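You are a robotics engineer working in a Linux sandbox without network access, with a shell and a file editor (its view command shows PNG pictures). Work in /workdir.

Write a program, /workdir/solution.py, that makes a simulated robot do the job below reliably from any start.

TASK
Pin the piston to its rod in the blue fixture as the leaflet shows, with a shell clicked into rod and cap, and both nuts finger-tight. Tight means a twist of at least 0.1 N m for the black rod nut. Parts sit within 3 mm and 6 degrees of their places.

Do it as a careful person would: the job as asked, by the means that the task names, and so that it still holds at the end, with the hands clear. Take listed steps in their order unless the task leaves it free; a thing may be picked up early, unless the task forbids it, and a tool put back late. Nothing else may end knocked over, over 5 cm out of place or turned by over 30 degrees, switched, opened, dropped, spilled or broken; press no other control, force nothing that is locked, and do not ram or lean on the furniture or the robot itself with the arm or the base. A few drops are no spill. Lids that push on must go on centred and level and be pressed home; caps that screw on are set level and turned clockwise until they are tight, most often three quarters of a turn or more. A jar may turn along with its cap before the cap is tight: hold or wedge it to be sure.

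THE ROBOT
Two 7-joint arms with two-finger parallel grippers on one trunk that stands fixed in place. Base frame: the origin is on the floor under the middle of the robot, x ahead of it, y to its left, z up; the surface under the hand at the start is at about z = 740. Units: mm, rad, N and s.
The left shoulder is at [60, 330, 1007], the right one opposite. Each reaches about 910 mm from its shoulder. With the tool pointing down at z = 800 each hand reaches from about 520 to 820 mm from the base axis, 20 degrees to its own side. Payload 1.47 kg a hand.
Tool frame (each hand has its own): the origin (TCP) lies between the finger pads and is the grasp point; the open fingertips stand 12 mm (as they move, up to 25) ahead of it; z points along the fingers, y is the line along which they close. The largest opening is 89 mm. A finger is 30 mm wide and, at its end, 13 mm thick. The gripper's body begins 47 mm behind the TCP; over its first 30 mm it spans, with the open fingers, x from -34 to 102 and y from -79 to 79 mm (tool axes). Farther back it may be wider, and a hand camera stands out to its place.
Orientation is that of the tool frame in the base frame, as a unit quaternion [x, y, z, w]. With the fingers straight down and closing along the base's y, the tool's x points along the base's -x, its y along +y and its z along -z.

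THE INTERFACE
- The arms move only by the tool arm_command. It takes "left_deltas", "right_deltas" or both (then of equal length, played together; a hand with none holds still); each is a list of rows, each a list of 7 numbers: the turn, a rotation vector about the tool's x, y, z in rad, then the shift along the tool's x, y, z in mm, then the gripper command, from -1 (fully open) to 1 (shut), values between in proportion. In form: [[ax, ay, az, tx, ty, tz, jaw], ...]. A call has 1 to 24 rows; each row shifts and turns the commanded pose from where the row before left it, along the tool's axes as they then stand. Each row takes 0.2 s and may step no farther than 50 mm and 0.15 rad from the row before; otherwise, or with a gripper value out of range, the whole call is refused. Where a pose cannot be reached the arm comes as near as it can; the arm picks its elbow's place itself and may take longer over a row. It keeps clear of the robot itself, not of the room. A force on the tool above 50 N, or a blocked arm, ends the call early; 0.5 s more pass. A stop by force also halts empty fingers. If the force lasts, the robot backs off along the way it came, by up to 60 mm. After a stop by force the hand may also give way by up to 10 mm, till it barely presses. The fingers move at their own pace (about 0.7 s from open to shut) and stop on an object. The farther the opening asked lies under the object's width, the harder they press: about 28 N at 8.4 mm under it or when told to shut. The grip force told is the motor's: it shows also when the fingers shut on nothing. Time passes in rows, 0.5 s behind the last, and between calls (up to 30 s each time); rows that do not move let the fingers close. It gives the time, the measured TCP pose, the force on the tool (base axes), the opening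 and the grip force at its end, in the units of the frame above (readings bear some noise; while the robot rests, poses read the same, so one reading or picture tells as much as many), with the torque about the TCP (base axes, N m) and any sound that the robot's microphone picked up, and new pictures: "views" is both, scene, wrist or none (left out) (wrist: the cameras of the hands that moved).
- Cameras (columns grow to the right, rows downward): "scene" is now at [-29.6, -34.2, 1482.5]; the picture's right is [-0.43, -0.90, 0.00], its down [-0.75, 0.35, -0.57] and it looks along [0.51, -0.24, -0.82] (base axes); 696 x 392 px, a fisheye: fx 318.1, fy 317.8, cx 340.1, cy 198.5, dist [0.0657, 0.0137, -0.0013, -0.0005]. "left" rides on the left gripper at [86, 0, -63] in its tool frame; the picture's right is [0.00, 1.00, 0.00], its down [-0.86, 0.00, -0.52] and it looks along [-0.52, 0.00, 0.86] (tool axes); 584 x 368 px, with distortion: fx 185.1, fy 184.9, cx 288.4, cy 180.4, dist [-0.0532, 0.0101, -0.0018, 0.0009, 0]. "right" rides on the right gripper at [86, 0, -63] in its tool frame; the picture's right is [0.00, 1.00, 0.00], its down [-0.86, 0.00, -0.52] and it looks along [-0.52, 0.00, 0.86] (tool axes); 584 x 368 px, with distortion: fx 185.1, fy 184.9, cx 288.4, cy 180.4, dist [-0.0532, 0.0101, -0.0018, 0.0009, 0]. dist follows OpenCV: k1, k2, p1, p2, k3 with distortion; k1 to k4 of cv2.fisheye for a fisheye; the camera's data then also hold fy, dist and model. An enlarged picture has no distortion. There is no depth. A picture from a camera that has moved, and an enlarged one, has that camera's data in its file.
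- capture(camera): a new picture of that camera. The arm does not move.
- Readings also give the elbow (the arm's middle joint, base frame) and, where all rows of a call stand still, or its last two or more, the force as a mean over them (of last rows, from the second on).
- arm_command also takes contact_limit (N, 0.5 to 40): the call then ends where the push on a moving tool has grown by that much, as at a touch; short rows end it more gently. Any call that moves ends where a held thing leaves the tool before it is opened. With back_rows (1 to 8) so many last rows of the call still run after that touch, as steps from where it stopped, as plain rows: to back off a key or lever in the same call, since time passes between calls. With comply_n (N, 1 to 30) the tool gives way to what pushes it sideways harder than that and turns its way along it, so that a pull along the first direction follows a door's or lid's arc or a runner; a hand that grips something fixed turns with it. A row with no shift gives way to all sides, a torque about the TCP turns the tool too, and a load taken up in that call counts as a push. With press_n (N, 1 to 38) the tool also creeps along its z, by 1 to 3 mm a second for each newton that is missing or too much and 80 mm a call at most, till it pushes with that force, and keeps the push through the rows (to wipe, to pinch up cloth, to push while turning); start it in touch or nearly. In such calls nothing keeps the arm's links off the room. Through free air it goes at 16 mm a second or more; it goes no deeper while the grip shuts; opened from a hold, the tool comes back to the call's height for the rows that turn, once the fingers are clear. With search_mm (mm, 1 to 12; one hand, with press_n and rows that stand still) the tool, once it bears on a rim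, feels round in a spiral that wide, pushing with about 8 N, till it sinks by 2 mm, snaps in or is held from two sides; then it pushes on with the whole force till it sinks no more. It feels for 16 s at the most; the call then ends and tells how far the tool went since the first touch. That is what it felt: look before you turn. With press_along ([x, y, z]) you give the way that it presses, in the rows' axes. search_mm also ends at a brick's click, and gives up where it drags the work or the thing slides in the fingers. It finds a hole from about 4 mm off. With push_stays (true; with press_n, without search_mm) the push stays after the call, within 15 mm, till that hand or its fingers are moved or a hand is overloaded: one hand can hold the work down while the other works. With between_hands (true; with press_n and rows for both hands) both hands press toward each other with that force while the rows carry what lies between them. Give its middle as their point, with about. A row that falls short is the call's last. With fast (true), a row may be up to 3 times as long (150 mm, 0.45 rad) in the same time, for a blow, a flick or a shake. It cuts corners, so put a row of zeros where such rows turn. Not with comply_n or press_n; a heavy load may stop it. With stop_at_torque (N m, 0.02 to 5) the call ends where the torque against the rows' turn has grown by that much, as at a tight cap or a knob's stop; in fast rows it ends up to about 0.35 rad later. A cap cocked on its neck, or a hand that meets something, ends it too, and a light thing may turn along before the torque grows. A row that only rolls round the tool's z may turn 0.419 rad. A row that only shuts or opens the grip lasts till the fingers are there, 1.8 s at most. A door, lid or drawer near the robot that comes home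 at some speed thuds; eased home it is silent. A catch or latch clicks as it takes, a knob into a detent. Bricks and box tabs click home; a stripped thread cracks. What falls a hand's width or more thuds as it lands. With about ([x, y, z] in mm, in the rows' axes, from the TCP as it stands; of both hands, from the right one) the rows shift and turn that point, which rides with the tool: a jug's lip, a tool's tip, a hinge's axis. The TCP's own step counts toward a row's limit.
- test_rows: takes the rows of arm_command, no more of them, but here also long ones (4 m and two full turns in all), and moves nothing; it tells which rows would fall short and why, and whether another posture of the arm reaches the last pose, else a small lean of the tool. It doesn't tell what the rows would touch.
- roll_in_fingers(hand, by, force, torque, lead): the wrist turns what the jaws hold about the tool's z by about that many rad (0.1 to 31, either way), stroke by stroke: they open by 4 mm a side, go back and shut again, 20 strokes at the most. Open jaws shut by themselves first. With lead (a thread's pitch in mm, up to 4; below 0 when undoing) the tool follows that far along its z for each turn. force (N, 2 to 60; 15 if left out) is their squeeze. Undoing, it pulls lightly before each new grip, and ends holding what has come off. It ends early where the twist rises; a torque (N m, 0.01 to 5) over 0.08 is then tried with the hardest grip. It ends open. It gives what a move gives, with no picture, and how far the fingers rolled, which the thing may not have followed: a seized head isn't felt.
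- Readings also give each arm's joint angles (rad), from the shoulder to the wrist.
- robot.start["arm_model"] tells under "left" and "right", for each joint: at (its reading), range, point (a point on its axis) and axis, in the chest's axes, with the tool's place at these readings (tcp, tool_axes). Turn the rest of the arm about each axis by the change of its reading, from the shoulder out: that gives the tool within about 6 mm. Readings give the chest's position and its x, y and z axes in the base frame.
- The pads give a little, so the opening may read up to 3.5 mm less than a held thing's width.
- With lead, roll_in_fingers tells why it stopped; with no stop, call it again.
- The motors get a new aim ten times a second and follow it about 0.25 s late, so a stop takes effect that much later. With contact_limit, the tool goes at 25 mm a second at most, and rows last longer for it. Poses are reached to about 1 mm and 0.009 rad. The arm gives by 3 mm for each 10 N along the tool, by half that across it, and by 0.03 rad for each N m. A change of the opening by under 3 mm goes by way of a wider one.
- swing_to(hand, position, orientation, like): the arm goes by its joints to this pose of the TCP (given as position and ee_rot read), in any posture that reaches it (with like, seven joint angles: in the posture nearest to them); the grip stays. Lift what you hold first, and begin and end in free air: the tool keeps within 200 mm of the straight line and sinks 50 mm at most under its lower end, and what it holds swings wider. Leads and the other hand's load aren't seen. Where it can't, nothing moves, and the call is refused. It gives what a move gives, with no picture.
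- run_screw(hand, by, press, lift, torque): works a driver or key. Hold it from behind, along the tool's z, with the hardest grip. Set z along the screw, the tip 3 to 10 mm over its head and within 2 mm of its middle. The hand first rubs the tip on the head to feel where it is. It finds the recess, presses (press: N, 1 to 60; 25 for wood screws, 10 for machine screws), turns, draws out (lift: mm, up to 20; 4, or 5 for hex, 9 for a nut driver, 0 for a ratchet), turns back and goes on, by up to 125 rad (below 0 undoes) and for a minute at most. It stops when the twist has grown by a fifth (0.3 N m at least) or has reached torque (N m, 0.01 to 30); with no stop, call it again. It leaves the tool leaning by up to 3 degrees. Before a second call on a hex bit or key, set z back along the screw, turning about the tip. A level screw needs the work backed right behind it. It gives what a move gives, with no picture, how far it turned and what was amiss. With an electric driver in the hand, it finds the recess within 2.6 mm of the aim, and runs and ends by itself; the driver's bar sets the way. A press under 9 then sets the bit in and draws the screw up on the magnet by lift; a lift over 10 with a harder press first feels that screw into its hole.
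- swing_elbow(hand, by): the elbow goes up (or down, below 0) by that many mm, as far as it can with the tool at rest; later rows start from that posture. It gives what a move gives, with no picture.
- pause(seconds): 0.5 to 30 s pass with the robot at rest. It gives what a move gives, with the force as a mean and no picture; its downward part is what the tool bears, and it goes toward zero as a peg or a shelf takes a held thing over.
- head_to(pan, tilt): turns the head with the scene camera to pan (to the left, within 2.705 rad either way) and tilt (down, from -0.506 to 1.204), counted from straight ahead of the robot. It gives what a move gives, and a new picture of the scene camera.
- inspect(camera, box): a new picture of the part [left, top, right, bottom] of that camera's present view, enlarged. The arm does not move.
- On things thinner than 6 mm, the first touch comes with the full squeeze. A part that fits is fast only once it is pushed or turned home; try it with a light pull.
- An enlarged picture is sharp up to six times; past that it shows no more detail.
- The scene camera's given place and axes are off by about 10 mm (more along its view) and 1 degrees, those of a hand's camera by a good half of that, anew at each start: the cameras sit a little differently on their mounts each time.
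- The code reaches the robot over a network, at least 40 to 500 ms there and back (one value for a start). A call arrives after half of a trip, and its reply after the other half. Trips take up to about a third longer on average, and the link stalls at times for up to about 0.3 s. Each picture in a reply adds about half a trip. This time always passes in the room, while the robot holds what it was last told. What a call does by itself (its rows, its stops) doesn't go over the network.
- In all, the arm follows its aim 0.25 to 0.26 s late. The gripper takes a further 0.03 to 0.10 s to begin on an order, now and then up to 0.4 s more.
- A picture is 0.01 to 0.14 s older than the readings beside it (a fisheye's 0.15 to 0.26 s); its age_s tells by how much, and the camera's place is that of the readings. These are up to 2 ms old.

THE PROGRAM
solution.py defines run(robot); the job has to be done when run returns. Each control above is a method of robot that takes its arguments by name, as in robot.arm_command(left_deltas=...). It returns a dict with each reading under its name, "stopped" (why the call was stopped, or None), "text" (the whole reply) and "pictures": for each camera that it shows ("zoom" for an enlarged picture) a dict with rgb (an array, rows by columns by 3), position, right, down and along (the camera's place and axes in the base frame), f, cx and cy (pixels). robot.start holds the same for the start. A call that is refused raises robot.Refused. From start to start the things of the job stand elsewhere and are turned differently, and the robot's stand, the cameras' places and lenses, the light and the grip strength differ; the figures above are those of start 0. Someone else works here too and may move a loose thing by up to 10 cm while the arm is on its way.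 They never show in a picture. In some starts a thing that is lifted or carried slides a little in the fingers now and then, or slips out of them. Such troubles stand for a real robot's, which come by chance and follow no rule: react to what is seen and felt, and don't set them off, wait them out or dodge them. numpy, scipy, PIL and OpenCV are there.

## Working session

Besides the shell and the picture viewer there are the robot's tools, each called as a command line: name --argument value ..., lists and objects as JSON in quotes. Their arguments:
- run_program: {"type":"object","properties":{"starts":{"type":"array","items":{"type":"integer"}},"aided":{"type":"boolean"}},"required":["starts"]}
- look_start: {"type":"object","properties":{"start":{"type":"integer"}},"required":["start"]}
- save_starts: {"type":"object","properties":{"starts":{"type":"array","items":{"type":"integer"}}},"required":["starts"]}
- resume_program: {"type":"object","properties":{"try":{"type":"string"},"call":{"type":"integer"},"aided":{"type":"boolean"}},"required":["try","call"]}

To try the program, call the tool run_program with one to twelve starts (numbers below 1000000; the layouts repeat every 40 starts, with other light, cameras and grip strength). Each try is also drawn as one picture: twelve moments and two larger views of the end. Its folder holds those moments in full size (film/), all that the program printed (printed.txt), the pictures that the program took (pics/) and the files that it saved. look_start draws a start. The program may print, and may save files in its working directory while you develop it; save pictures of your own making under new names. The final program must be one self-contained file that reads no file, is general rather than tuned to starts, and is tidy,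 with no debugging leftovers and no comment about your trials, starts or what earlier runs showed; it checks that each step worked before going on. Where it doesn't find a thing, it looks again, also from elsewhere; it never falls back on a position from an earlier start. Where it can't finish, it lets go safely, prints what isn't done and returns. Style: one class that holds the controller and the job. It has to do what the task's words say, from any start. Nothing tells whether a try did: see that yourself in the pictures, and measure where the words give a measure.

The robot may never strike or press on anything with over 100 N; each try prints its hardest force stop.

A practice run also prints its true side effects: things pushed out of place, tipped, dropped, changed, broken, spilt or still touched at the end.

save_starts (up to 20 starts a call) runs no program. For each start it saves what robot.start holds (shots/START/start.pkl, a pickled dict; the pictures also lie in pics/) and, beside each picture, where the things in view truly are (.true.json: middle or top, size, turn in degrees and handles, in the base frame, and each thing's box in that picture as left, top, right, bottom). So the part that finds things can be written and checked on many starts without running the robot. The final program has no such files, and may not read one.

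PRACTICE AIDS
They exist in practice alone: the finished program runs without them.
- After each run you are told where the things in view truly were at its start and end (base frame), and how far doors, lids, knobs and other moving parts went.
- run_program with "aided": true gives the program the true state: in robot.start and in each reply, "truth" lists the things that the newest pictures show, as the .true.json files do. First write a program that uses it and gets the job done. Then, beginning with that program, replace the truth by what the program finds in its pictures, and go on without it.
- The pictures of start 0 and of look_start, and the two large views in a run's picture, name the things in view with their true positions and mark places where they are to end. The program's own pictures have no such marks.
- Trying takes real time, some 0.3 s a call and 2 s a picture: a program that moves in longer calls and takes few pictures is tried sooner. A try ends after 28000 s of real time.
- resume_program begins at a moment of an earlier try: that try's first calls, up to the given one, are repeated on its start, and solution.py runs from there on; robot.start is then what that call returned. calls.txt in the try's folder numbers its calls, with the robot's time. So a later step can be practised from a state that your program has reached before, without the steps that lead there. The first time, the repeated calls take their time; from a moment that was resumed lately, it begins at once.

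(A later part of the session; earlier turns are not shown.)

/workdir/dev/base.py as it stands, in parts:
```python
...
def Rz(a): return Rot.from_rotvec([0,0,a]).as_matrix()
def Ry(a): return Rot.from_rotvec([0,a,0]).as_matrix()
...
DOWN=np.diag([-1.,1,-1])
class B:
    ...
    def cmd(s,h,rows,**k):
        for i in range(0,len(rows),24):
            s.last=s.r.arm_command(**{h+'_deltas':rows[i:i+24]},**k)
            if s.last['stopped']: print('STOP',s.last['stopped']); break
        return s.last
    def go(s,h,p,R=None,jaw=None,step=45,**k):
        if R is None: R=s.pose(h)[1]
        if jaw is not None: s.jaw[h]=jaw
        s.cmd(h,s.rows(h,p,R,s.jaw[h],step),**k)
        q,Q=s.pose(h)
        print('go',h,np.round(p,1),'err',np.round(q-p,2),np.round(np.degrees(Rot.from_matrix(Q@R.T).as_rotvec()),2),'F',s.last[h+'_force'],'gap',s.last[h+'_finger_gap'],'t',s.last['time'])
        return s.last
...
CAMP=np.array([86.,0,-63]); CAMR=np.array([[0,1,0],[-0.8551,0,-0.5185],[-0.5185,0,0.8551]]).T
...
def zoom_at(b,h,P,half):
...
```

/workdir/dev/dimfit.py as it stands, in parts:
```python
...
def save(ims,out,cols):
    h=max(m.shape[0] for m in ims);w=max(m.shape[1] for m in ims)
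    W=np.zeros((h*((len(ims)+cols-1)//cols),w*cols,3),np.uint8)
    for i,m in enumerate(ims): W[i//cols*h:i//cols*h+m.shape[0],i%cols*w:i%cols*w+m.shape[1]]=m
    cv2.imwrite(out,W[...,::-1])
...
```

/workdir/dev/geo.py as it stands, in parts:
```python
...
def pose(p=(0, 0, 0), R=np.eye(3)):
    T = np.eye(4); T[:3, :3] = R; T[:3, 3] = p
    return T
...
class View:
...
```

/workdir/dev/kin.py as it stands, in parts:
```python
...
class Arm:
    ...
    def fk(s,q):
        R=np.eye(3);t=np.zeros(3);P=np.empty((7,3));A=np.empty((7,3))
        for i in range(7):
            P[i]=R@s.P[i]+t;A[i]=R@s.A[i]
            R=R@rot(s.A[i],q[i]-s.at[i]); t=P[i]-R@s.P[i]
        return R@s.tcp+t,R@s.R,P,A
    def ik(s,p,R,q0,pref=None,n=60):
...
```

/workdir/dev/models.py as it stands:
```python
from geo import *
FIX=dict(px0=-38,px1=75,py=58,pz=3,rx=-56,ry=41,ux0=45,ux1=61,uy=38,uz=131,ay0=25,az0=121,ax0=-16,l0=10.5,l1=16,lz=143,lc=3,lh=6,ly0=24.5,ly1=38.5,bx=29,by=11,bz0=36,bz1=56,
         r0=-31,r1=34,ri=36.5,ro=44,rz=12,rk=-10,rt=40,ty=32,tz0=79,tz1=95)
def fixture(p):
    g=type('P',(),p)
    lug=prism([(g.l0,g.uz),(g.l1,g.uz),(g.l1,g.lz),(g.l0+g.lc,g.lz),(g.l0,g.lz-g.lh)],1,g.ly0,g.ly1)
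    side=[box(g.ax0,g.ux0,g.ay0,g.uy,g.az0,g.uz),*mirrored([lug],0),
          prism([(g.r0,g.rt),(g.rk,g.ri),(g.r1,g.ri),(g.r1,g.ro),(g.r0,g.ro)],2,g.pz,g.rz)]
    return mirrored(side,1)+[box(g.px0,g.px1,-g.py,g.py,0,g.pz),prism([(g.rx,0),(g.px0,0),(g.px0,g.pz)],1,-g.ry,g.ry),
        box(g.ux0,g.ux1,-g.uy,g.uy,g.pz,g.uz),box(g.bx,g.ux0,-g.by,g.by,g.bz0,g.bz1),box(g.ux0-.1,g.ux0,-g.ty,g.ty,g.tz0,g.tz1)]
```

```bash
cd /workdir
cat > dev/e4.py <<'E'
def run(robot):
    b=B(robot); arm={h:Arm(robot.start,h) for h in ['left','right']}; log=[]
    rad=np.radians
    def tool(psi,tilt=0): return Rz(rad(psi))@Ry(-rad(tilt))@np.diag([1.,-1,-1])
    def swing(h,p,R):
        p=np.array(p,float);q,e=arm[h].ik(p,R,[0,0,0,1.5,0,1.5,0],1);print(q,e)
        b.last=robot.swing_to(hand=h,position=p.tolist(),orientation=Rot.from_matrix(R).as_quat().tolist(),like=q.tolist())
    def shot(tag,P,half,h='right'):
        z=zoom_at(b,h,P,half); x,Q=b.pose('right')
        log.append(dict(tag=tag,pic=z,p=x,R=Q,h=h,gap=b.last['right_finger_gap']))
    def truth():
        r=robot.capture(camera='right'); log.append(dict(tag='wide',pic=r['pictures']['right'],truth=r['truth'])); return r['truth']
    b.go('left',[420,250,1080],DOWN)
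    b.go('right',[470,-230,1080],DOWN)
    swing('right',[500,-200,1050],tool(0))
    swing('left',[480,150,1080],tool(90,-55))
    b.go('right',[480,-100,1020],tool(0))
    for jaw in [-1,-.5,0,.5,.75,1]:
        b.cmd('right',[[0,0,0,0,0,0,jaw]]*5); print(jaw,b.last['right_finger_gap'],b.last['right_gripper_force'])
        shot('finger',[480,-100,1025],60); shot('side',[480,-100,1050],90,'left')
    b.go('right',[480,-100,1020],tool(0),-1); shot('side',[480,-100,1130],200,'left')
    b.go('right',[480,-100,1020],tool(90))
    shot('side',[480,-100,1130],200,'left')
    for jaw in [-1,-.5,0,.5,.75,1]:
        b.cmd('right',[[0,0,0,0,0,0,jaw]]*5); shot('side',[480,-100,1050],90,'left')
    b.go('right',[480,-150,1050],tool(0),-1)
    b.go('left',[420,330,1080])
    F=np.array([675,-270,810])
    for p,psi,tilt in [([570,-270,980],0,30),([550,-270,900],0,45),([530,-170,950],-30,55),([660,-120,980],-90,40),([700,-270,1000],0,10),([620,-330,1000],90,0),([580,-300,1000],30,30)]:
        b.go('right',p,tool(psi,tilt)); shot('fix',F,125)
    b.go('right',[500,-230,1050],tool(0,15))
    tr=truth(); print(tr)
    tr=tr['things'] if isinstance(tr,dict) else tr
    done=set()
    for name,half,d in [('piston',55,170),('piston pin',45,160),('rod cap',52,160),('bearing shell',32,150),('connecting rod',110,200),('black rod nut',15,150)]:
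        t=[t for t in tr if t['name']==name][0]; P=np.array(t['centre'])
        for psi,tilt in [(0,0),(-75,0),(75,0),(0,31),(-30,-22),(-80,-25)]:
            if name in('piston pin','black rod nut') and psi==-80: psi,tilt=80,-25
            if name in('piston pin','black rod nut') and psi<-20: psi=40
            R=tool(psi,tilt); C=R@CAMR; dd=d
            while True:
                p=P-dd*C[:,2]-R@CAMP
                if p[2]>835: break
                dd+=5
            if name=='connecting rod': p[2]=max(p[2],900)
            b.go('right',p if psi!=0 or tilt!=0 else [p[0],p[1],950],R)
            b.go('right',p,R); shot(name,P,half)
        truth()
        q,_=b.pose('right'); b.go('right',[q[0],q[1],950],tool(0))
    pickle.dump(log,open('log.pkl','wb'))
E
cat dev/base.py dev/kin.py dev/e4.py > solution.py
```

```text
(no output)
```

run_program --starts '[17]' --aided true

```text
start 17: the program ran to its end; ended at 244 s after 177 calls; force stops 3, the hardest at 66 N; side effects: none; picture: runs/007_start17/film.png
truly, at the start (base frame, mm): piston middle [512.0, -259.0, 765.0], turned -168.0 degrees; connecting rod middle [594.0, -97.0, 750.0], turned -88.0 degrees; piston pin middle [510.0, -371.0, 767.0], turned -90.0 degrees; rod cap middle [412.0, -269.0, 754.0], turned -109.0 degrees; bearing shell middle [424.0, -107.0, 750.0], turned -70.0 degrees; bearing shell middle [432.0, -169.0, 750.0], turned -81.0 degrees; black rod nut middle [699.0, -384.0, 745.0], turned 110.0 degrees; black rod nut middle [547.0, -417.0, 745.0], turned 151.0 degrees; air line plug middle [400.0, 28.0, 746.0], turned 90.0 degrees; air line plug middle [440.0, 28.0, 746.0], turned 90.0 degrees; air line plug middle [480.0, 28.0, 746.0], turned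 90.0 degrees; air line plug middle [520.0, 28.0, 746.0], turned 90.0 degrees; air line plug middle [560.0, 28.0, 746.0], turned 90.0 degrees
truly, at the end (base frame, mm): piston middle [512.0, -259.0, 765.0], turned -168.0 degrees; connecting rod middle [594.0, -97.0, 750.0], turned -88.0 degrees; piston pin middle [510.0, -371.0, 767.0], turned -90.0 degrees; rod cap middle [412.0, -269.0, 754.0], turned -109.0 degrees; bearing shell middle [424.0, -107.0, 750.0], turned -70.0 degrees; bearing shell middle [432.0, -169.0, 750.0], turned -81.0 degrees; black rod nut middle [699.0, -384.0, 745.0], turned 110.0 degrees; black rod nut middle [547.0, -417.0, 745.0], turned 151.0 degrees; piston and rod leaflet middle [880.0, -270.0, 953.0], turned -90.0 degrees; valve bridge middle [515.0, 530.0, 748.0], turned -86.0 degrees; valve bridge middle [515.0, 580.0, 748.0], turned -94.0 degrees; air line plug middle [440.0, 28.0, 746.0], turned 90.0 degrees; air line plug middle [400.0, 28.0, 746.0], turned 90.0 degrees
-158.3  950. ] err [0.  0.8 0.1] [0.   0.23 0.57] F [0.4, -0.6, -0.1] gap 88.7 t 216.8
go right [ 706.3 -384.   950. ] err [-1.63 -0.7  -0.1 ] [-0.11 -0.11 -0.11] F [0.2, 0.0, 0.7] gap 88.7 t 218.9
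go right [ 706.3 -384.   835.9] err [0.57 0.   0.28] [-0.23 -0.23 -0.23] F [0.2, -0.4, 0.4] gap 88.7 t 220.3
zoom [ 699. -384.  745.] [258, 157, 318, 205] 7.72 times;  (372, 584, 3)
go right [ 704.6 -379.3  835.9] err [-0.82  0.89  0.18] [ 0.11  0.04 -0.01] F [-0.7, -0.1, -0.9] gap 88.7 t 222.9
go right [ 704.6 -379.3  835.9] err [ 0.38 -0.11  0.08] [ 0.11  0.04 -0.23] F [0.2, 0.5, -0.3] gap 88.7 t 224.0
zoom [ 699. -384.  745.] [258, 156, 318, 204] 7.72 times;  (372, 584, 3)
go right [ 700.9 -376.9  835.9] err [-0.3  -0.68  0.38] [-0.16  0.02  0.46] F [-0.7, 0.2, 0.1] gap 88.7 t 226.3
go right [ 700.9 -376.9  835.9] err [-0.1   0.02  0.38] [-0.16  0.02 -0.21] F [-0.2, -0.2, 0.9] gap 88.7 t 227.4
zoom [ 699. -384.  745.] [258, 155, 318, 203] 7.72 times;  (372, 584, 3)
go right [ 658.5 -384.   836.7] err [-2.1  -4.   -0.71] [ 0.36 -0.21 -0.02] F [-3.0, -5.7, -0.7] gap 88.7 t 230.8
go right [ 658.5 -384.   836.7] err [-2.3  -3.8  -0.61] [0.3  0.15 0.2 ] F [-8.2, -7.8, -1.6] gap 88.3 t 232.1
zoom [ 699. -384.  745.] [255, 153, 315, 201] 7.72 times;  (372, 584, 3)
STOP stopped in row 6 (right hand): the force on the tool passed its limit at 56 N (the readings are from after the stop); the commanded pose is now the measured one
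go right [ 739.5 -350.   835.5] err [-49.6  -23.88   6.67] [ 13.26 -26.34 -15.17] F [0.3, -0.4, 0.8] gap 88.9 t 234.6
STOP stopped in row 4 (right hand): the force on the tool passed its limit at 66 N (the readings are from after the stop); the commanded pose is now the measured one
go right [ 739.5 -350.   835.5] err [-41.3  -24.58   5.17] [ 10.41 -15.71  -6.24] F [-0.2, -0.9, 0.4] gap 88.9 t 236.1
zoom [ 699. -384.  745.] [265, 146, 325, 194] 7.72 times;  (372, 584, 3)
go right [ 709.7 -323.2  835.4] err [  5.49 -25.66   8.28] [ 0.03  0.73 -1.3 ] F [14.9, -28.8, 11.4] gap 85.1 t 238.9
STOP stopped in row 1 (right hand): the force on the tool passed its limit at 60 N (the readings are from after the stop); the commanded pose is now the measured one
go right [ 709.7 -323.2  835.4] err [  5.79 -25.06   9.08] [ 0.54  0.71 -0.47] F [-1.8, -2.0, 0.2] gap 88.1 t 240.1
zoom [ 699. -384.  745.] [250, 136, 310, 184] 7.71 times;  (372, 584, 3)
go right [ 715.5 -348.3  950. ] err [-1.1  1.8 -0.9] [-0.69 -0.23 -0.46] F [-0.4, 0.5, -0.5] gap 88.6 t 244.2
```

```bash
cd /workdir; grep -v zoom runs/007_start17/printed.txt | cut -c1-150 | head -22; cat > dev/v4.py <<'E'
from dimfit import *
L=pickle.load(open('runs/007_start17/log.pkl','rb'))
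print([(i,l['tag']) for i,l in enumerate(L)])
ims=[L[i]['pic']['rgb'] for i in [0,4,10,1,5,11,14,16,19,12,13,8]]
save([(255*(m/255.)**.6).astype(np.uint8) for m in ims],'pics/m1.png',3)
E
python3 dev/v4.py
```

```text
go left [ 420  250 1080] err [-0.4  0.5 -0.7] [-0.23  0.    0.  ] F [0.0, 0.1, 0.2] gap 88.8 t 2.1
go right [ 470 -230 1080] err [0.6 0.2 1.2] [-0.11  0.11  0.  ] F [0.1, -0.8, 0.6] gap 89.1 t 4.0
[ 2.87074373e-01 -7.09543989e-02  2.89878151e-04  1.88158116e+00
  5.96289980e-05  1.33106139e+00  2.87219836e-01] 3.4356347805355604e-06
[ 0.02054135 -0.16824978 -0.03848772  2.13932417  0.98688016  1.35672455
  1.22945594] 0.0057990833388376194
go right [ 480 -100 1020] err [-0.3  0.5  0.6] [-0.11 -0.23  0.11] F [0.6, -0.8, 0.6] gap 89.1 t 15.1
-1 89.1 0.1
-0.5 66.9 0.1
0 44.8 0.1
0.5 21.9 0.0
0.75 10.9 0.1
1 0.0 17.6
go right [ 480 -100 1020] err [0.2 0.4 0.4] [-0.11 -0.11 -0.23] F [-0.4, 0.0, -0.5] gap 88.8 t 35.3
go right [ 480 -100 1020] err [ 1.1  0.1 -0.5] [ 0.08 -0.24  0.16] F [0.1, 0.4, -0.3] gap 88.8 t 39.1
go right [ 480 -150 1050] err [-0.8 -0.5 -0.2] [0.11 0.11 0.11] F [-0.2, -1.2, 0.5] gap 88.7 t 58.4
go left [ 420  330 1080] err [ 0.7 -0.5  0.8] [ 0.18  0.25 -0.22] F [0.5, -0.1, 0.1] gap 88.8 t 60.2
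go right [ 570 -270  980] err [-0.7  1.  -0.3] [ 0.03  0.09 -0.11] F [-1.1, 0.1, -0.4] gap 88.7 t 61.9
go right [ 550 -270  900] err [ 1.2 -1.6  0.7] [0.11 0.08 0.04] F [-0.3, -0.4, 0.3] gap 88.7 t 64.4
go right [ 530 -170  950] err [-1.3  1.7 -0.9] [-0.05 -0.29 -0.18] F [-0.8, 0.1, -0.2] gap 88.7 t 66.7
go right [ 660 -120  980] err [-4.7 -1.8 -2.2] [-0.49 -0.16  2.65] F [-0.4, -0.3, 0.2] gap 88.7 t 69.8
STOP stopped in row 11 (right hand): the arm was blocked (forearm on something outside); the commanded pose is now the measured one
[(0, 'finger'), (1, 'side'), (2, 'finger'), (3, 'side'), (4, 'finger'), (5, 'side'), (6, 'finger'), (7, 'side'), (8, 'finger'), (9, 'side'), (10, 'finger'), (11, 'side'), (12, 'side'), (13, 'side'), (14, 'side'), (15, 'side'), (16, 'side'), (17, 'side'), (18, 'side'), (19, 'side'), (20, 'fix'), (21, 'fix'), (22, 'fix'), (23, 'fix'), (24, 'fix'), (25, 'fix'), (26, 'fix'), (27, 'wide'), (28, 'piston'), (29, 'piston'), (30, 'piston'), (31, 'piston'), (32, 'piston'), (33, 'piston'), (34, 'wide'), (35, 'piston pin'), (36, 'piston pin'), (37, 'piston pin'), (38, 'piston pin'), (39, 'piston pin'), (40, 'piston pin'), (41, 'wide'), (42, 'rod cap'), (43, 'rod cap'), (44, 'rod cap'), (45, 'rod cap'), (46, 'rod cap'), (47, 'rod cap'), (48, 'wide'), (49, 'bearing shell'), (50, 'bearing shell'), (51, 'bearing shell'), (52, 'bearing shell'), (53, 'bearing shell'), (54, 'bearing shell'), (55, 'wide'), (56, 'connecting rod'), (57, 'connecting rod'), (58, 'connecting rod'), (59, 'connecting rod'), (60, 'connecting rod'), (61, 'connecting rod'), (62, 'wide'), (63, 'black rod nut'), (64, 'black rod nut'), (65, 'black rod nut'), (66, 'black rod nut'), (67, 'black rod nut'), (68, 'black rod nut'), (69, 'wide')]
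```

View /workdir/pics/m1.png

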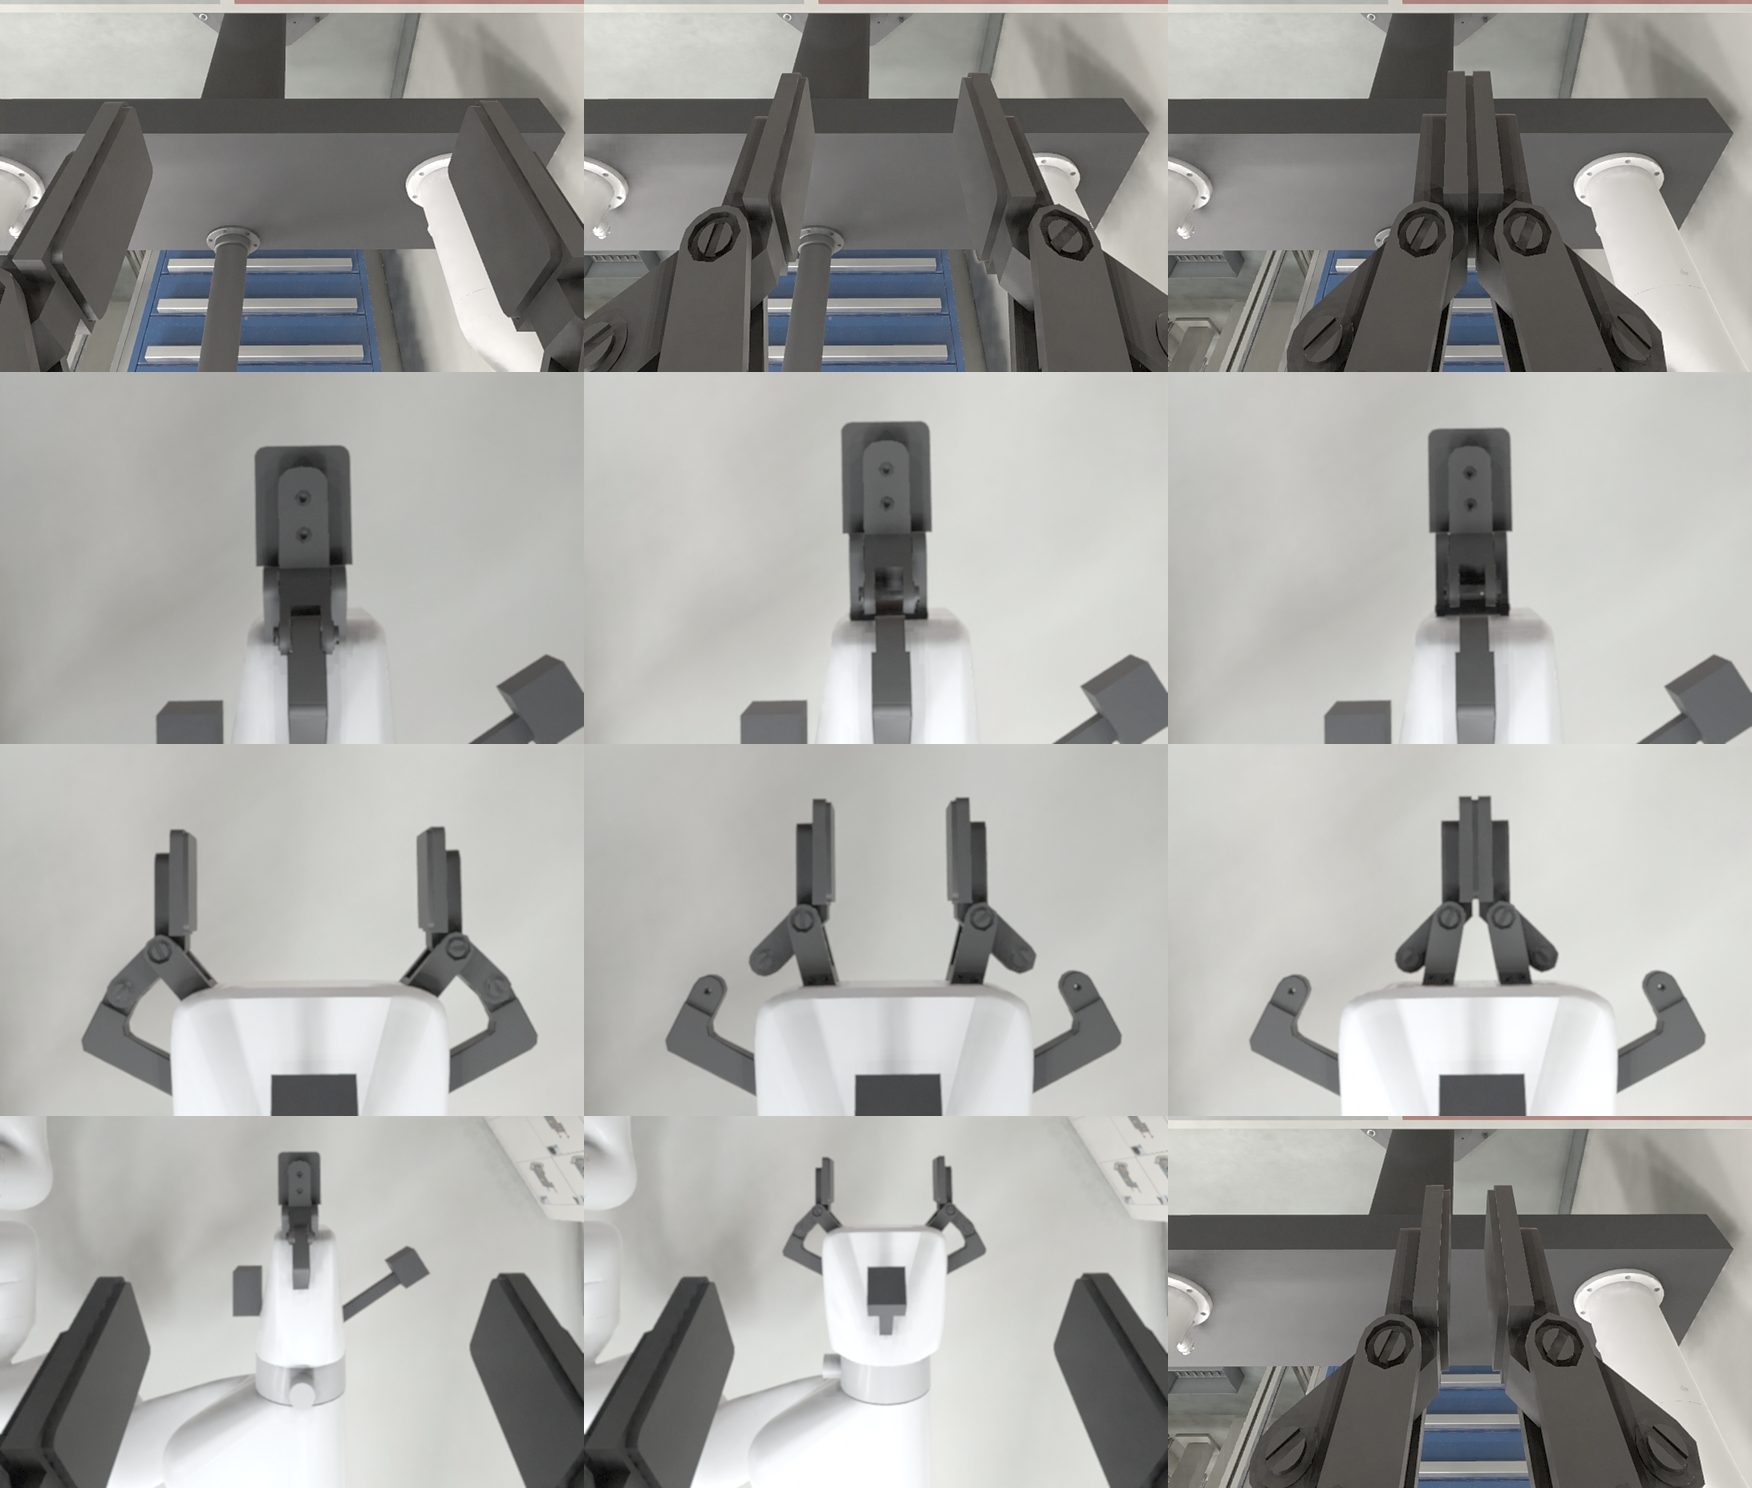

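```bash
cd /workdir; grep -v zoom runs/007_start17/printed.txt | cut -c1-130 | sed -n '23,34p'; grep -c . runs/007_start17/printed.txt; grep STOP runs/007_start17/printed.txt; cat > dev/v4.py <<'E'
from dimfit import *
L=pickle.load(open('runs/007_start17/log.pkl','rb'))
ims=[L[i]['pic']['rgb'] for i in [28,31,32,36,39,40,42,45,46,47,52,53,56,59,61]]
save([(255*(m/255.)**.7).astype(np.uint8) for m in ims],'pics/m1.png',3)
E
python3 dev/v4.py
```

```text
go right [ 700 -270 1000] err [-10.5  35.9  -4.3] [ -5.56  -5.68 -18.4 ] F [-0.3, 0.6, 0.2] gap 88.7 t 74.2
STOP stopped in row 3 (right hand): the arm was blocked (forearm on something outside); the commanded pose is now the measured one
go right [ 620 -330 1000] err [66.  91.5 -3.1] [   6.79  -17.95 -100.91] F [1.0, -0.4, 0.0] gap 88.7 t 76.0
STOP stopped in row 2 (right hand): the arm was blocked; the commanded pose is now the measured one
go right [ 580 -300 1000] err [105.9  62.6  -2.8] [ -7.47  13.39 -42.37] F [0.2, 0.2, 1.3] gap 88.7 t 77.6
STOP stopped in row 2 (right hand): the arm was blocked; the commanded pose is now the measured one
go right [ 500 -230 1050] err [184.8  -5.5 -53.1] [ -5.07  -0.26 -11.67] F [0.1, 0.1, 0.2] gap 88.7 t 79.2
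[{'name': 'piston', 'centre': [512.0, -259.0, 765.0], 'size': [72.0, 72.0, 50.0], 'yaw': -168.0, 'tilt': 0, 'foot_top_z': [740.0, 
STOP stopped in row 2 (right hand): the arm was blocked; the commanded pose is now the measured one
go right [ 514.1 -259.   950. ] err [169.65  25.6   46.5 ] [ -6.45 -14.96 -10.59] F [-0.3, 0.1, -0.4] gap 88.7 t 80.8
STOP stopped in row 2 (right hand): the arm was blocked; the commanded pose is now the measured one
go right [ 514.1 -259.   847.4] err [167.86  26.6  148.93] [ -6.33 -14.97 -10.36] F [-0.4, -0.8, 0.0] gap 88.7 t 81.9
199
STOP stopped in row 11 (right hand): the arm was blocked (forearm on something outside); the commanded pose is now the measured one
STOP stopped in row 3 (right hand): the arm was blocked (forearm on something outside); the commanded pose is now the measured one
STOP stopped in row 2 (right hand): the arm was blocked; the commanded pose is now the measured one
STOP stopped in row 2 (right hand): the arm was blocked; the commanded pose is now the measured one
STOP stopped in row 2 (right hand): the arm was blocked; the commanded pose is now the measured one
STOP stopped in row 2 (right hand): the arm was blocked; the commanded pose is now the measured one
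STOP stopped in row 2 (right hand): the arm was blocked; the commanded pose is now the measured one
STOP stopped in row 2 (right hand): the arm was blocked (forearm on something outside); the commanded pose is now the measured one
STOP stopped in row 2 (right hand): the arm was blocked (forearm on something outside); the commanded pose is now the measured one
STOP stopped in row 2 (right hand): the arm was blocked; the commanded pose is now the measured one
STOP stopped in row 2 (right hand): the arm was blocked; the commanded pose is now the measured one
STOP stopped in row 2 (right hand): the arm was blocked; the commanded pose is now the measured one
STOP stopped in row 2 (right hand): the arm was blocked (forearm on something outside); the commanded pose is now the measured one
STOP stopped in row 3 (right hand): the arm was blocked (forearm on something outside); the commanded pose is now the measured one
STOP stopped in row 2 (right hand): the arm was blocked (forearm on something outside); the commanded pose is now the measured one
STOP stopped in row 2 (right hand): the arm was blocked (forearm on something outside); the commanded pose is now the measured one
STOP stopped in row 3 (right hand): the arm was blocked (forearm on something outside); the commanded pose is now the measured one
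STOP stopped in row 3 (right hand): the arm was blocked; the commanded pose is now the measured one
STOP stopped in row 2 (right hand): the arm was blocked; the commanded pose is now the measured one
STOP stopped in row 2 (right hand): the arm was blocked; the commanded pose is now the measured one
STOP stopped in row 2 (right hand): the arm was blocked; the commanded pose is now the measured one
STOP stopped in row 2 (right hand): the arm was blocked (forearm on something outside); the commanded pose is now the measured one
STOP stopped in row 2 (right hand): the arm was blocked; the commanded pose is now the measured one
STOP stopped in row 9 (right hand): the arm was blocked; the commanded pose is now the measured one
STOP stopped in row 2 (right hand): the arm was blocked (forearm on something outside); the commanded pose is now the measured one
STOP stopped in row 1 (right hand): the arm was blocked (forearm on something outside); the commanded pose is now the measured one
STOP stopped in row 2 (right hand): the arm was blocked (forearm on something outside); the commanded pose is now the measured one
STOP stopped in row 4 (right hand): the arm was blocked (forearm on something outside); the commanded pose is now the measured one
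STOP stopped in row 3 (right hand): the arm was blocked (forearm on something outside); the commanded pose is now the measured one
STOP stopped in row 6 (right hand): the force on the tool passed its limit at 56 N (the readings are from after the stop); the commanded pose is now the measured one
STOP stopped in row 4 (right hand): the force on the tool passed its limit at 66 N (the readings are from after the stop); the commanded pose is now the measured one
STOP stopped in row 1 (right hand): the force on the tool passed its limit at 60 N (the readings are from after the stop); the commanded pose is now the measured one
```

View /workdir/pics/m1.png

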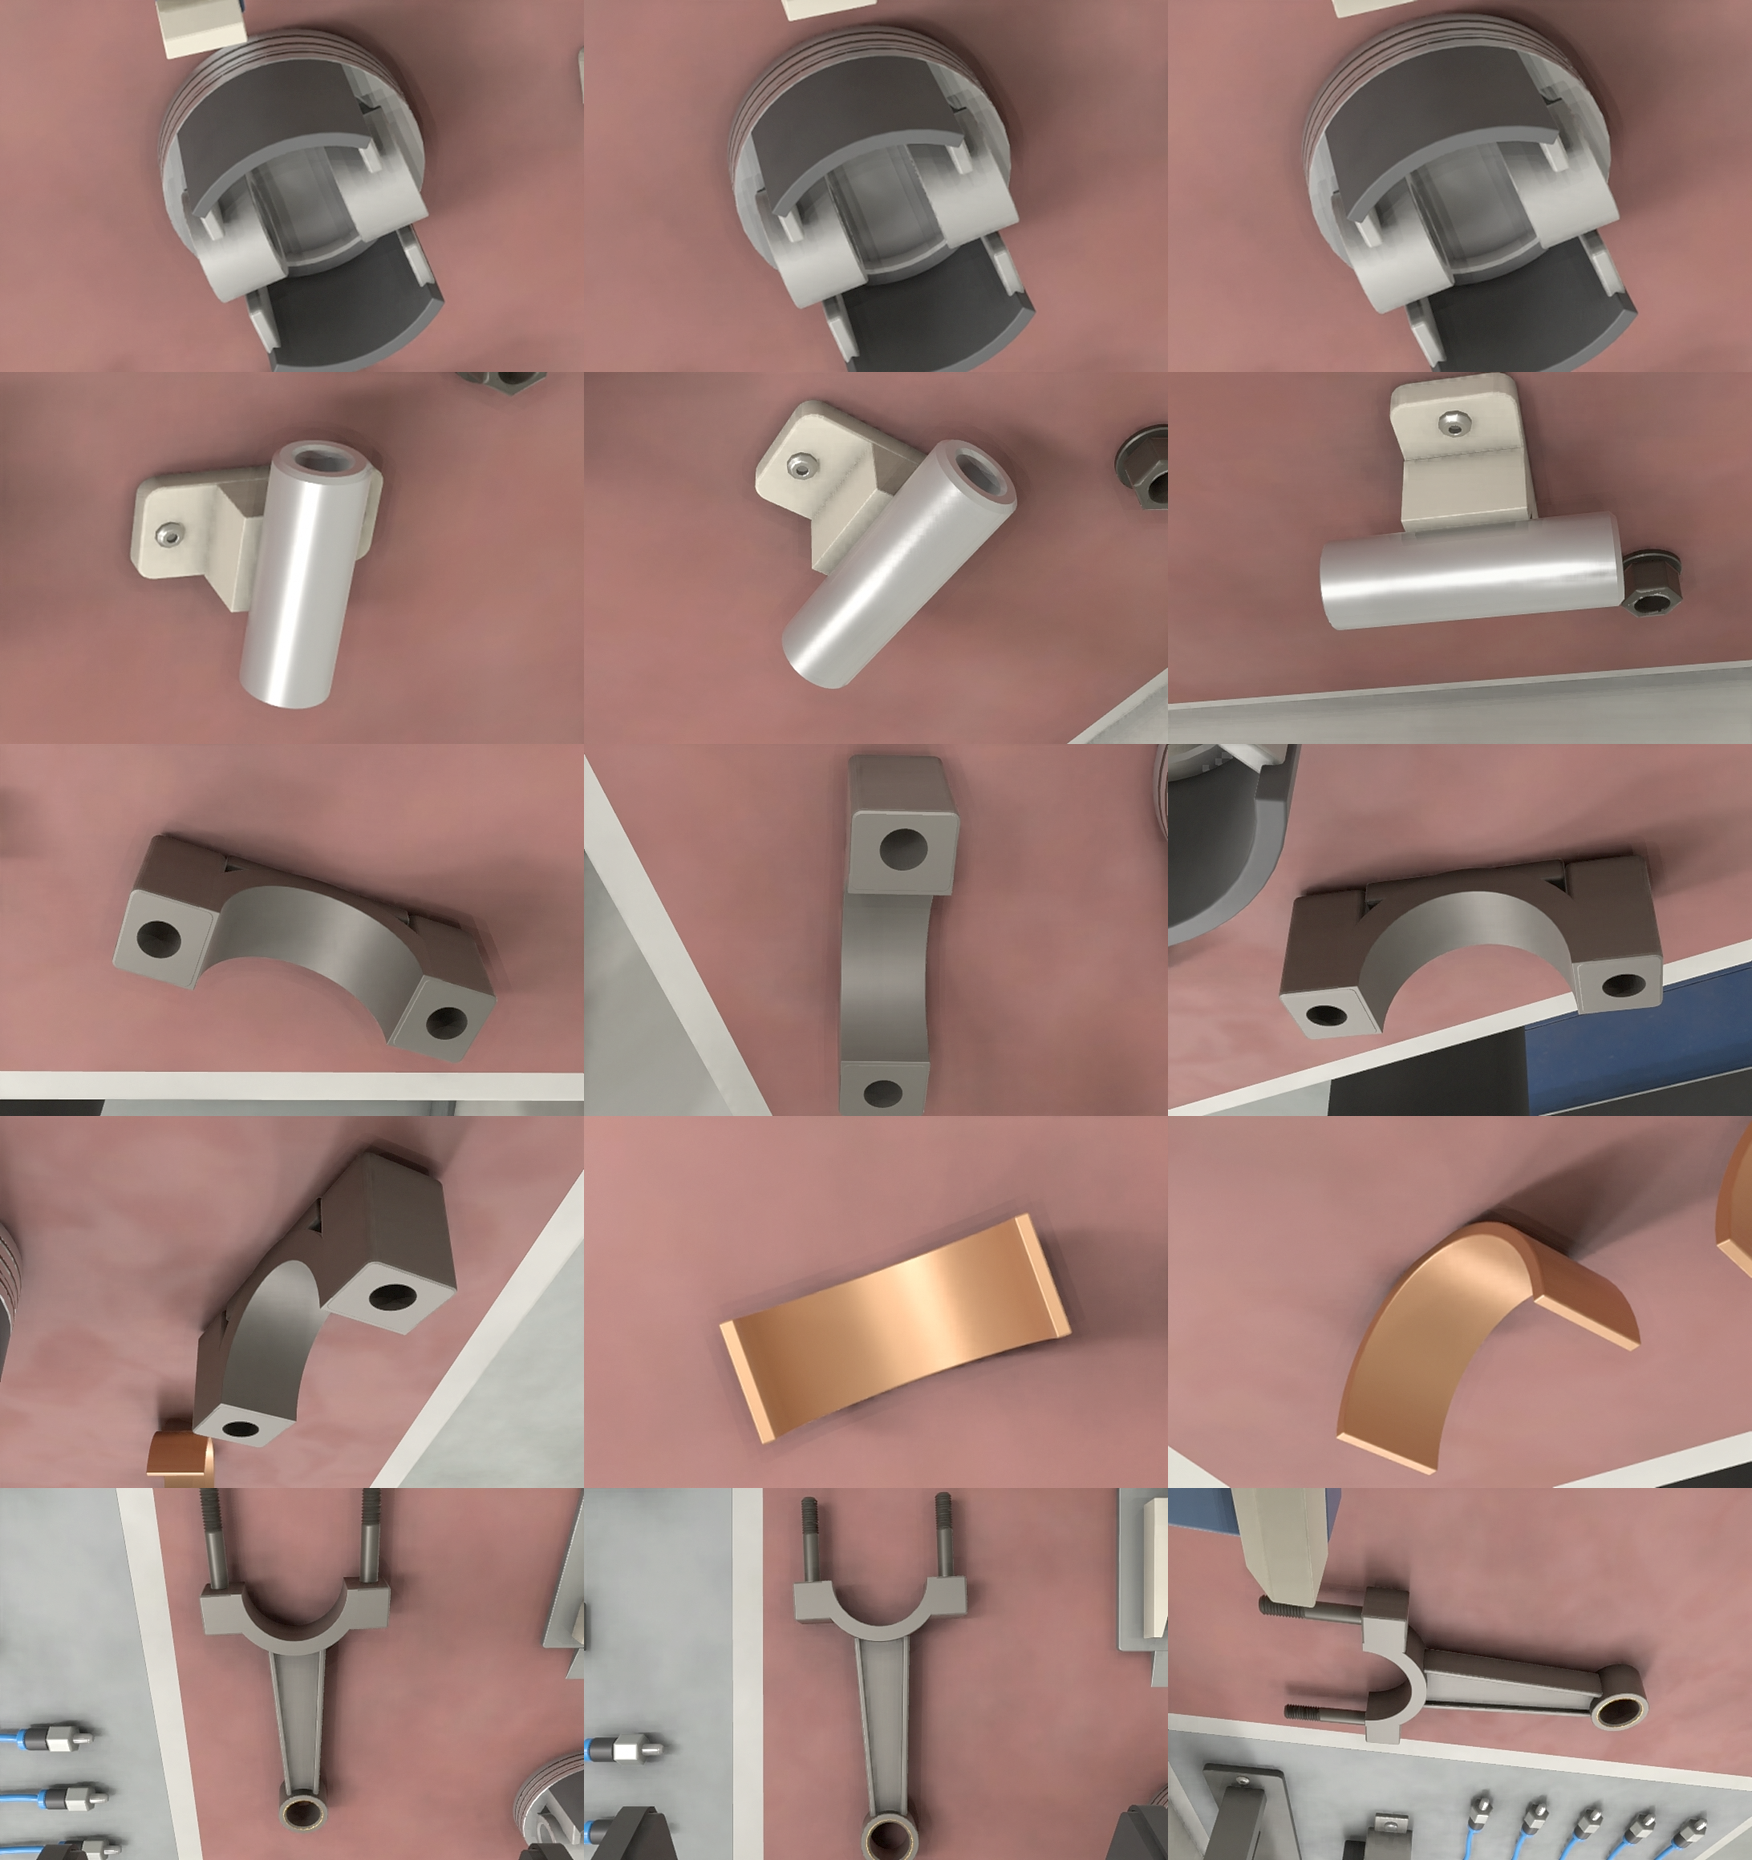

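View /workdir/runs/007_start17/film.png

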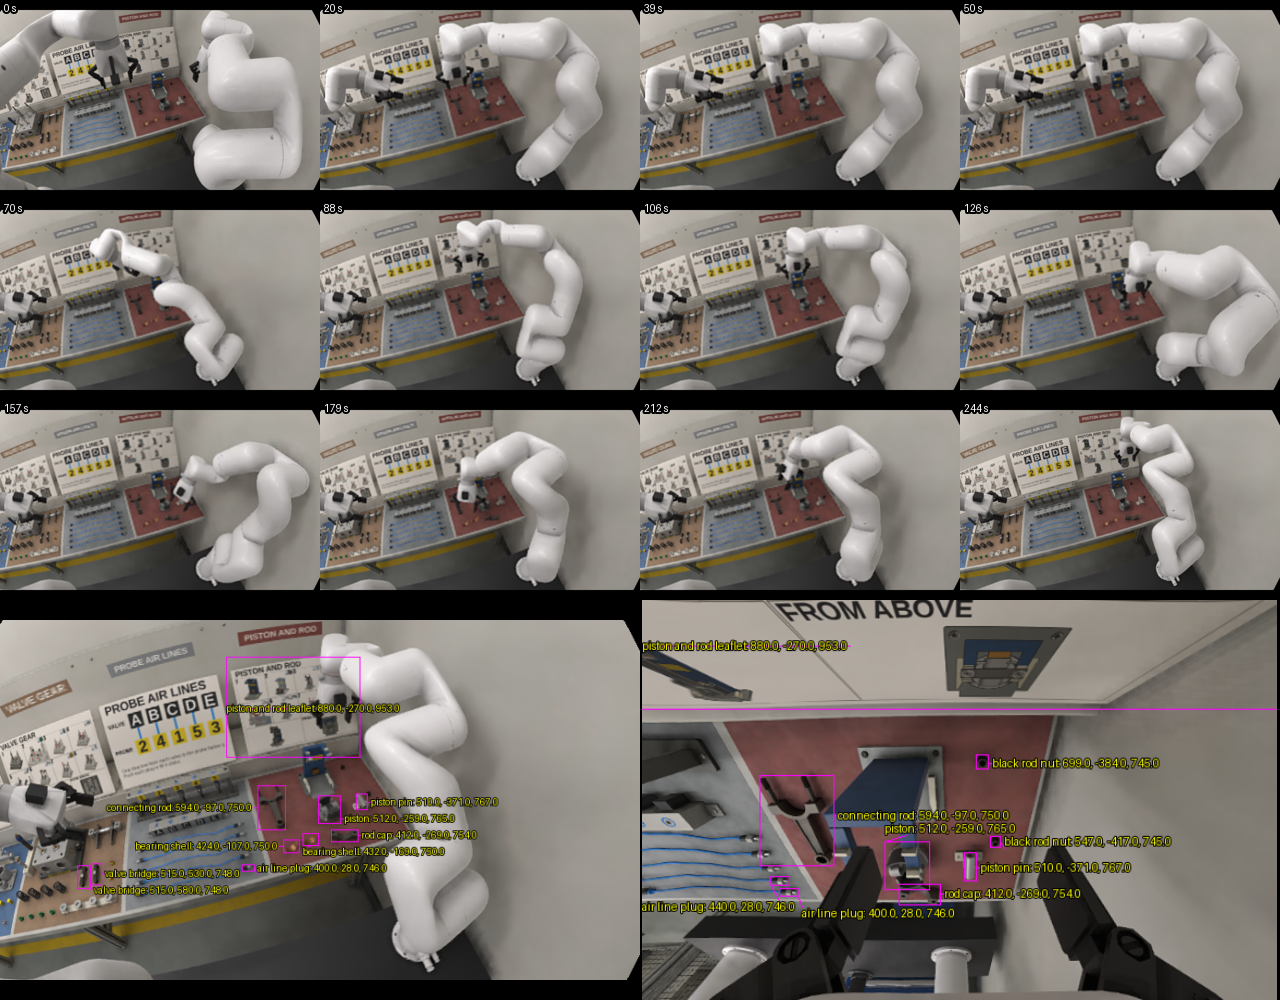

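```bash
cd /workdir
cat > dev/k1.py <<'E'
import pickle,sys; sys.path.insert(0,'dev')
from kin import *
np.set_printoptions(precision=2,suppress=True,linewidth=170)
L=pickle.load(open('runs/006_start0/log.pkl','rb')); d=pickle.load(open('shots/0/start.pkl','rb')); arm=Arm(d,'right')
def sim(q,p,R,W):
    p0,R0,_,_=arm.fk(q); rv=Rot.from_matrix(R0.T@R).as_rotvec(); n=30
    for i in range(1,n+1):
        pp=p0+(p-p0)*i/n; RR=R0@Rot.from_rotvec(rv*i/n).as_matrix()
        for k in range(2):
            x,Q,P,A=arm.fk(q); e=np.r_[(pp-x)/300,Rot.from_matrix(RR@Q.T).as_rotvec()]; J=np.r_[np.cross(A,x-P).T/300,A.T]
            q=q+W@J.T@np.linalg.solve(J@W@J.T+1e-6*np.eye(6),e)
    return q
q=np.array([0.251,-0.229,0.063,2.044,0.016,1.33,0.307])
for l in L:
    s=sim(q,l['cp'],l['cR'],np.eye(7)); q=np.array(l['q']); print(q,s-q,arm.fk(q)[2][3],arm.fk(s)[2][3])
E
python3 dev/k1.py
```

```text
[ 0.19 -0.52 -0.02  2.68 -0.21  0.47  0.33] [-0.04 -0.    0.04  0.01  0.04 -0.02 -0.04] [ -37.42 -349.13 1287.5 ] [ -38.51 -343.15 1287.47]
[-0.44 -0.44  0.56  3.02 -0.39 -0.3   0.59] [-0.03  0.02  0.05  0.01  0.07 -0.03 -0.05] [  -5.23 -268.24 1290.74] [   0.99 -265.67 1291.53]
[-0.37  0.43  0.72  2.9   0.45 -1.15 -0.26] [-1.48 -1.01  1.37  0.04 -0.51  0.14  0.88] [ 219.03 -354.18 1257.43] [ 154.75 -166.69 1237.22]
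[-0.32 -0.47  0.75  2.84  0.5   0.02 -0.01] [-0.01 -0.    0.02  0.    0.04 -0.   -0.03] [ -21.31 -265.34 1285.89] [ -21.79 -263.94 1285.42]
[-0.56 -1.23  1.41  2.71  0.57  0.52  0.89] [-0.    0.    0.   -0.    0.   -0.   -0.01] [-143.1  -139.88 1112.98] [-142.54 -139.46 1113.3 ]
[-1.11 -1.22  1.5   1.99  0.47  1.18  1.28] [ 0.01 -0.01 -0.01  0.01  0.01  0.   -0.01] [ -15.56  -61.35 1110.93] [ -17.6   -61.24 1109.14]
[-1.73 -1.18  1.6   1.3   0.49  1.69  1.61] [ 0.   -0.   -0.    0.   -0.    0.   -0.01] [ 154.    -69.37 1116.33] [ 153.73  -69.23 1116.22]
[-1.86 -0.98  1.61  1.44  0.63  1.56  1.41] [ 0.01  0.   -0.    0.01 -0.   -0.   -0.  ] [ 180.4  -111.28 1169.35] [ 178.74 -110.9  1170.07]
[-1.78 -0.41  1.72  1.86  0.47  1.08 -0.21] [-0.   -0.   -0.   -0.    0.01 -0.   -0.01] [ 136.68 -218.08 1271.98] [ 137.17 -217.92 1271.77]
[-1.09 -0.26  1.07  2.09  0.42  1.13 -1.25] [-0.03 -0.    0.02 -0.01  0.    0.01 -0.01] [  77.86 -264.13 1296.71] [  79.16 -262.3  1296.21]
[-1.13 -0.11  1.09  2.    0.1   1.2  -1.65] [ 0.   -0.   -0.01  0.    0.01 -0.   -0.  ] [  98.32 -301.93 1300.8 ] [  98.02 -301.83 1300.83]
[-0.93 -0.69  0.76  2.5   1.02  0.98 -1.25] [ 0.  0.  0. -0.  0. -0. -0.] [  -3.61 -182.71 1257.75] [  -3.6  -183.15 1258.01]
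[-0.93 -0.99  1.    2.6   1.11  0.87 -0.61] [ 0.01  0.01 -0.   -0.   -0.01 -0.    0.  ] [ -40.75 -119.17 1191.51] [ -40.91 -121.   1193.5 ]
```

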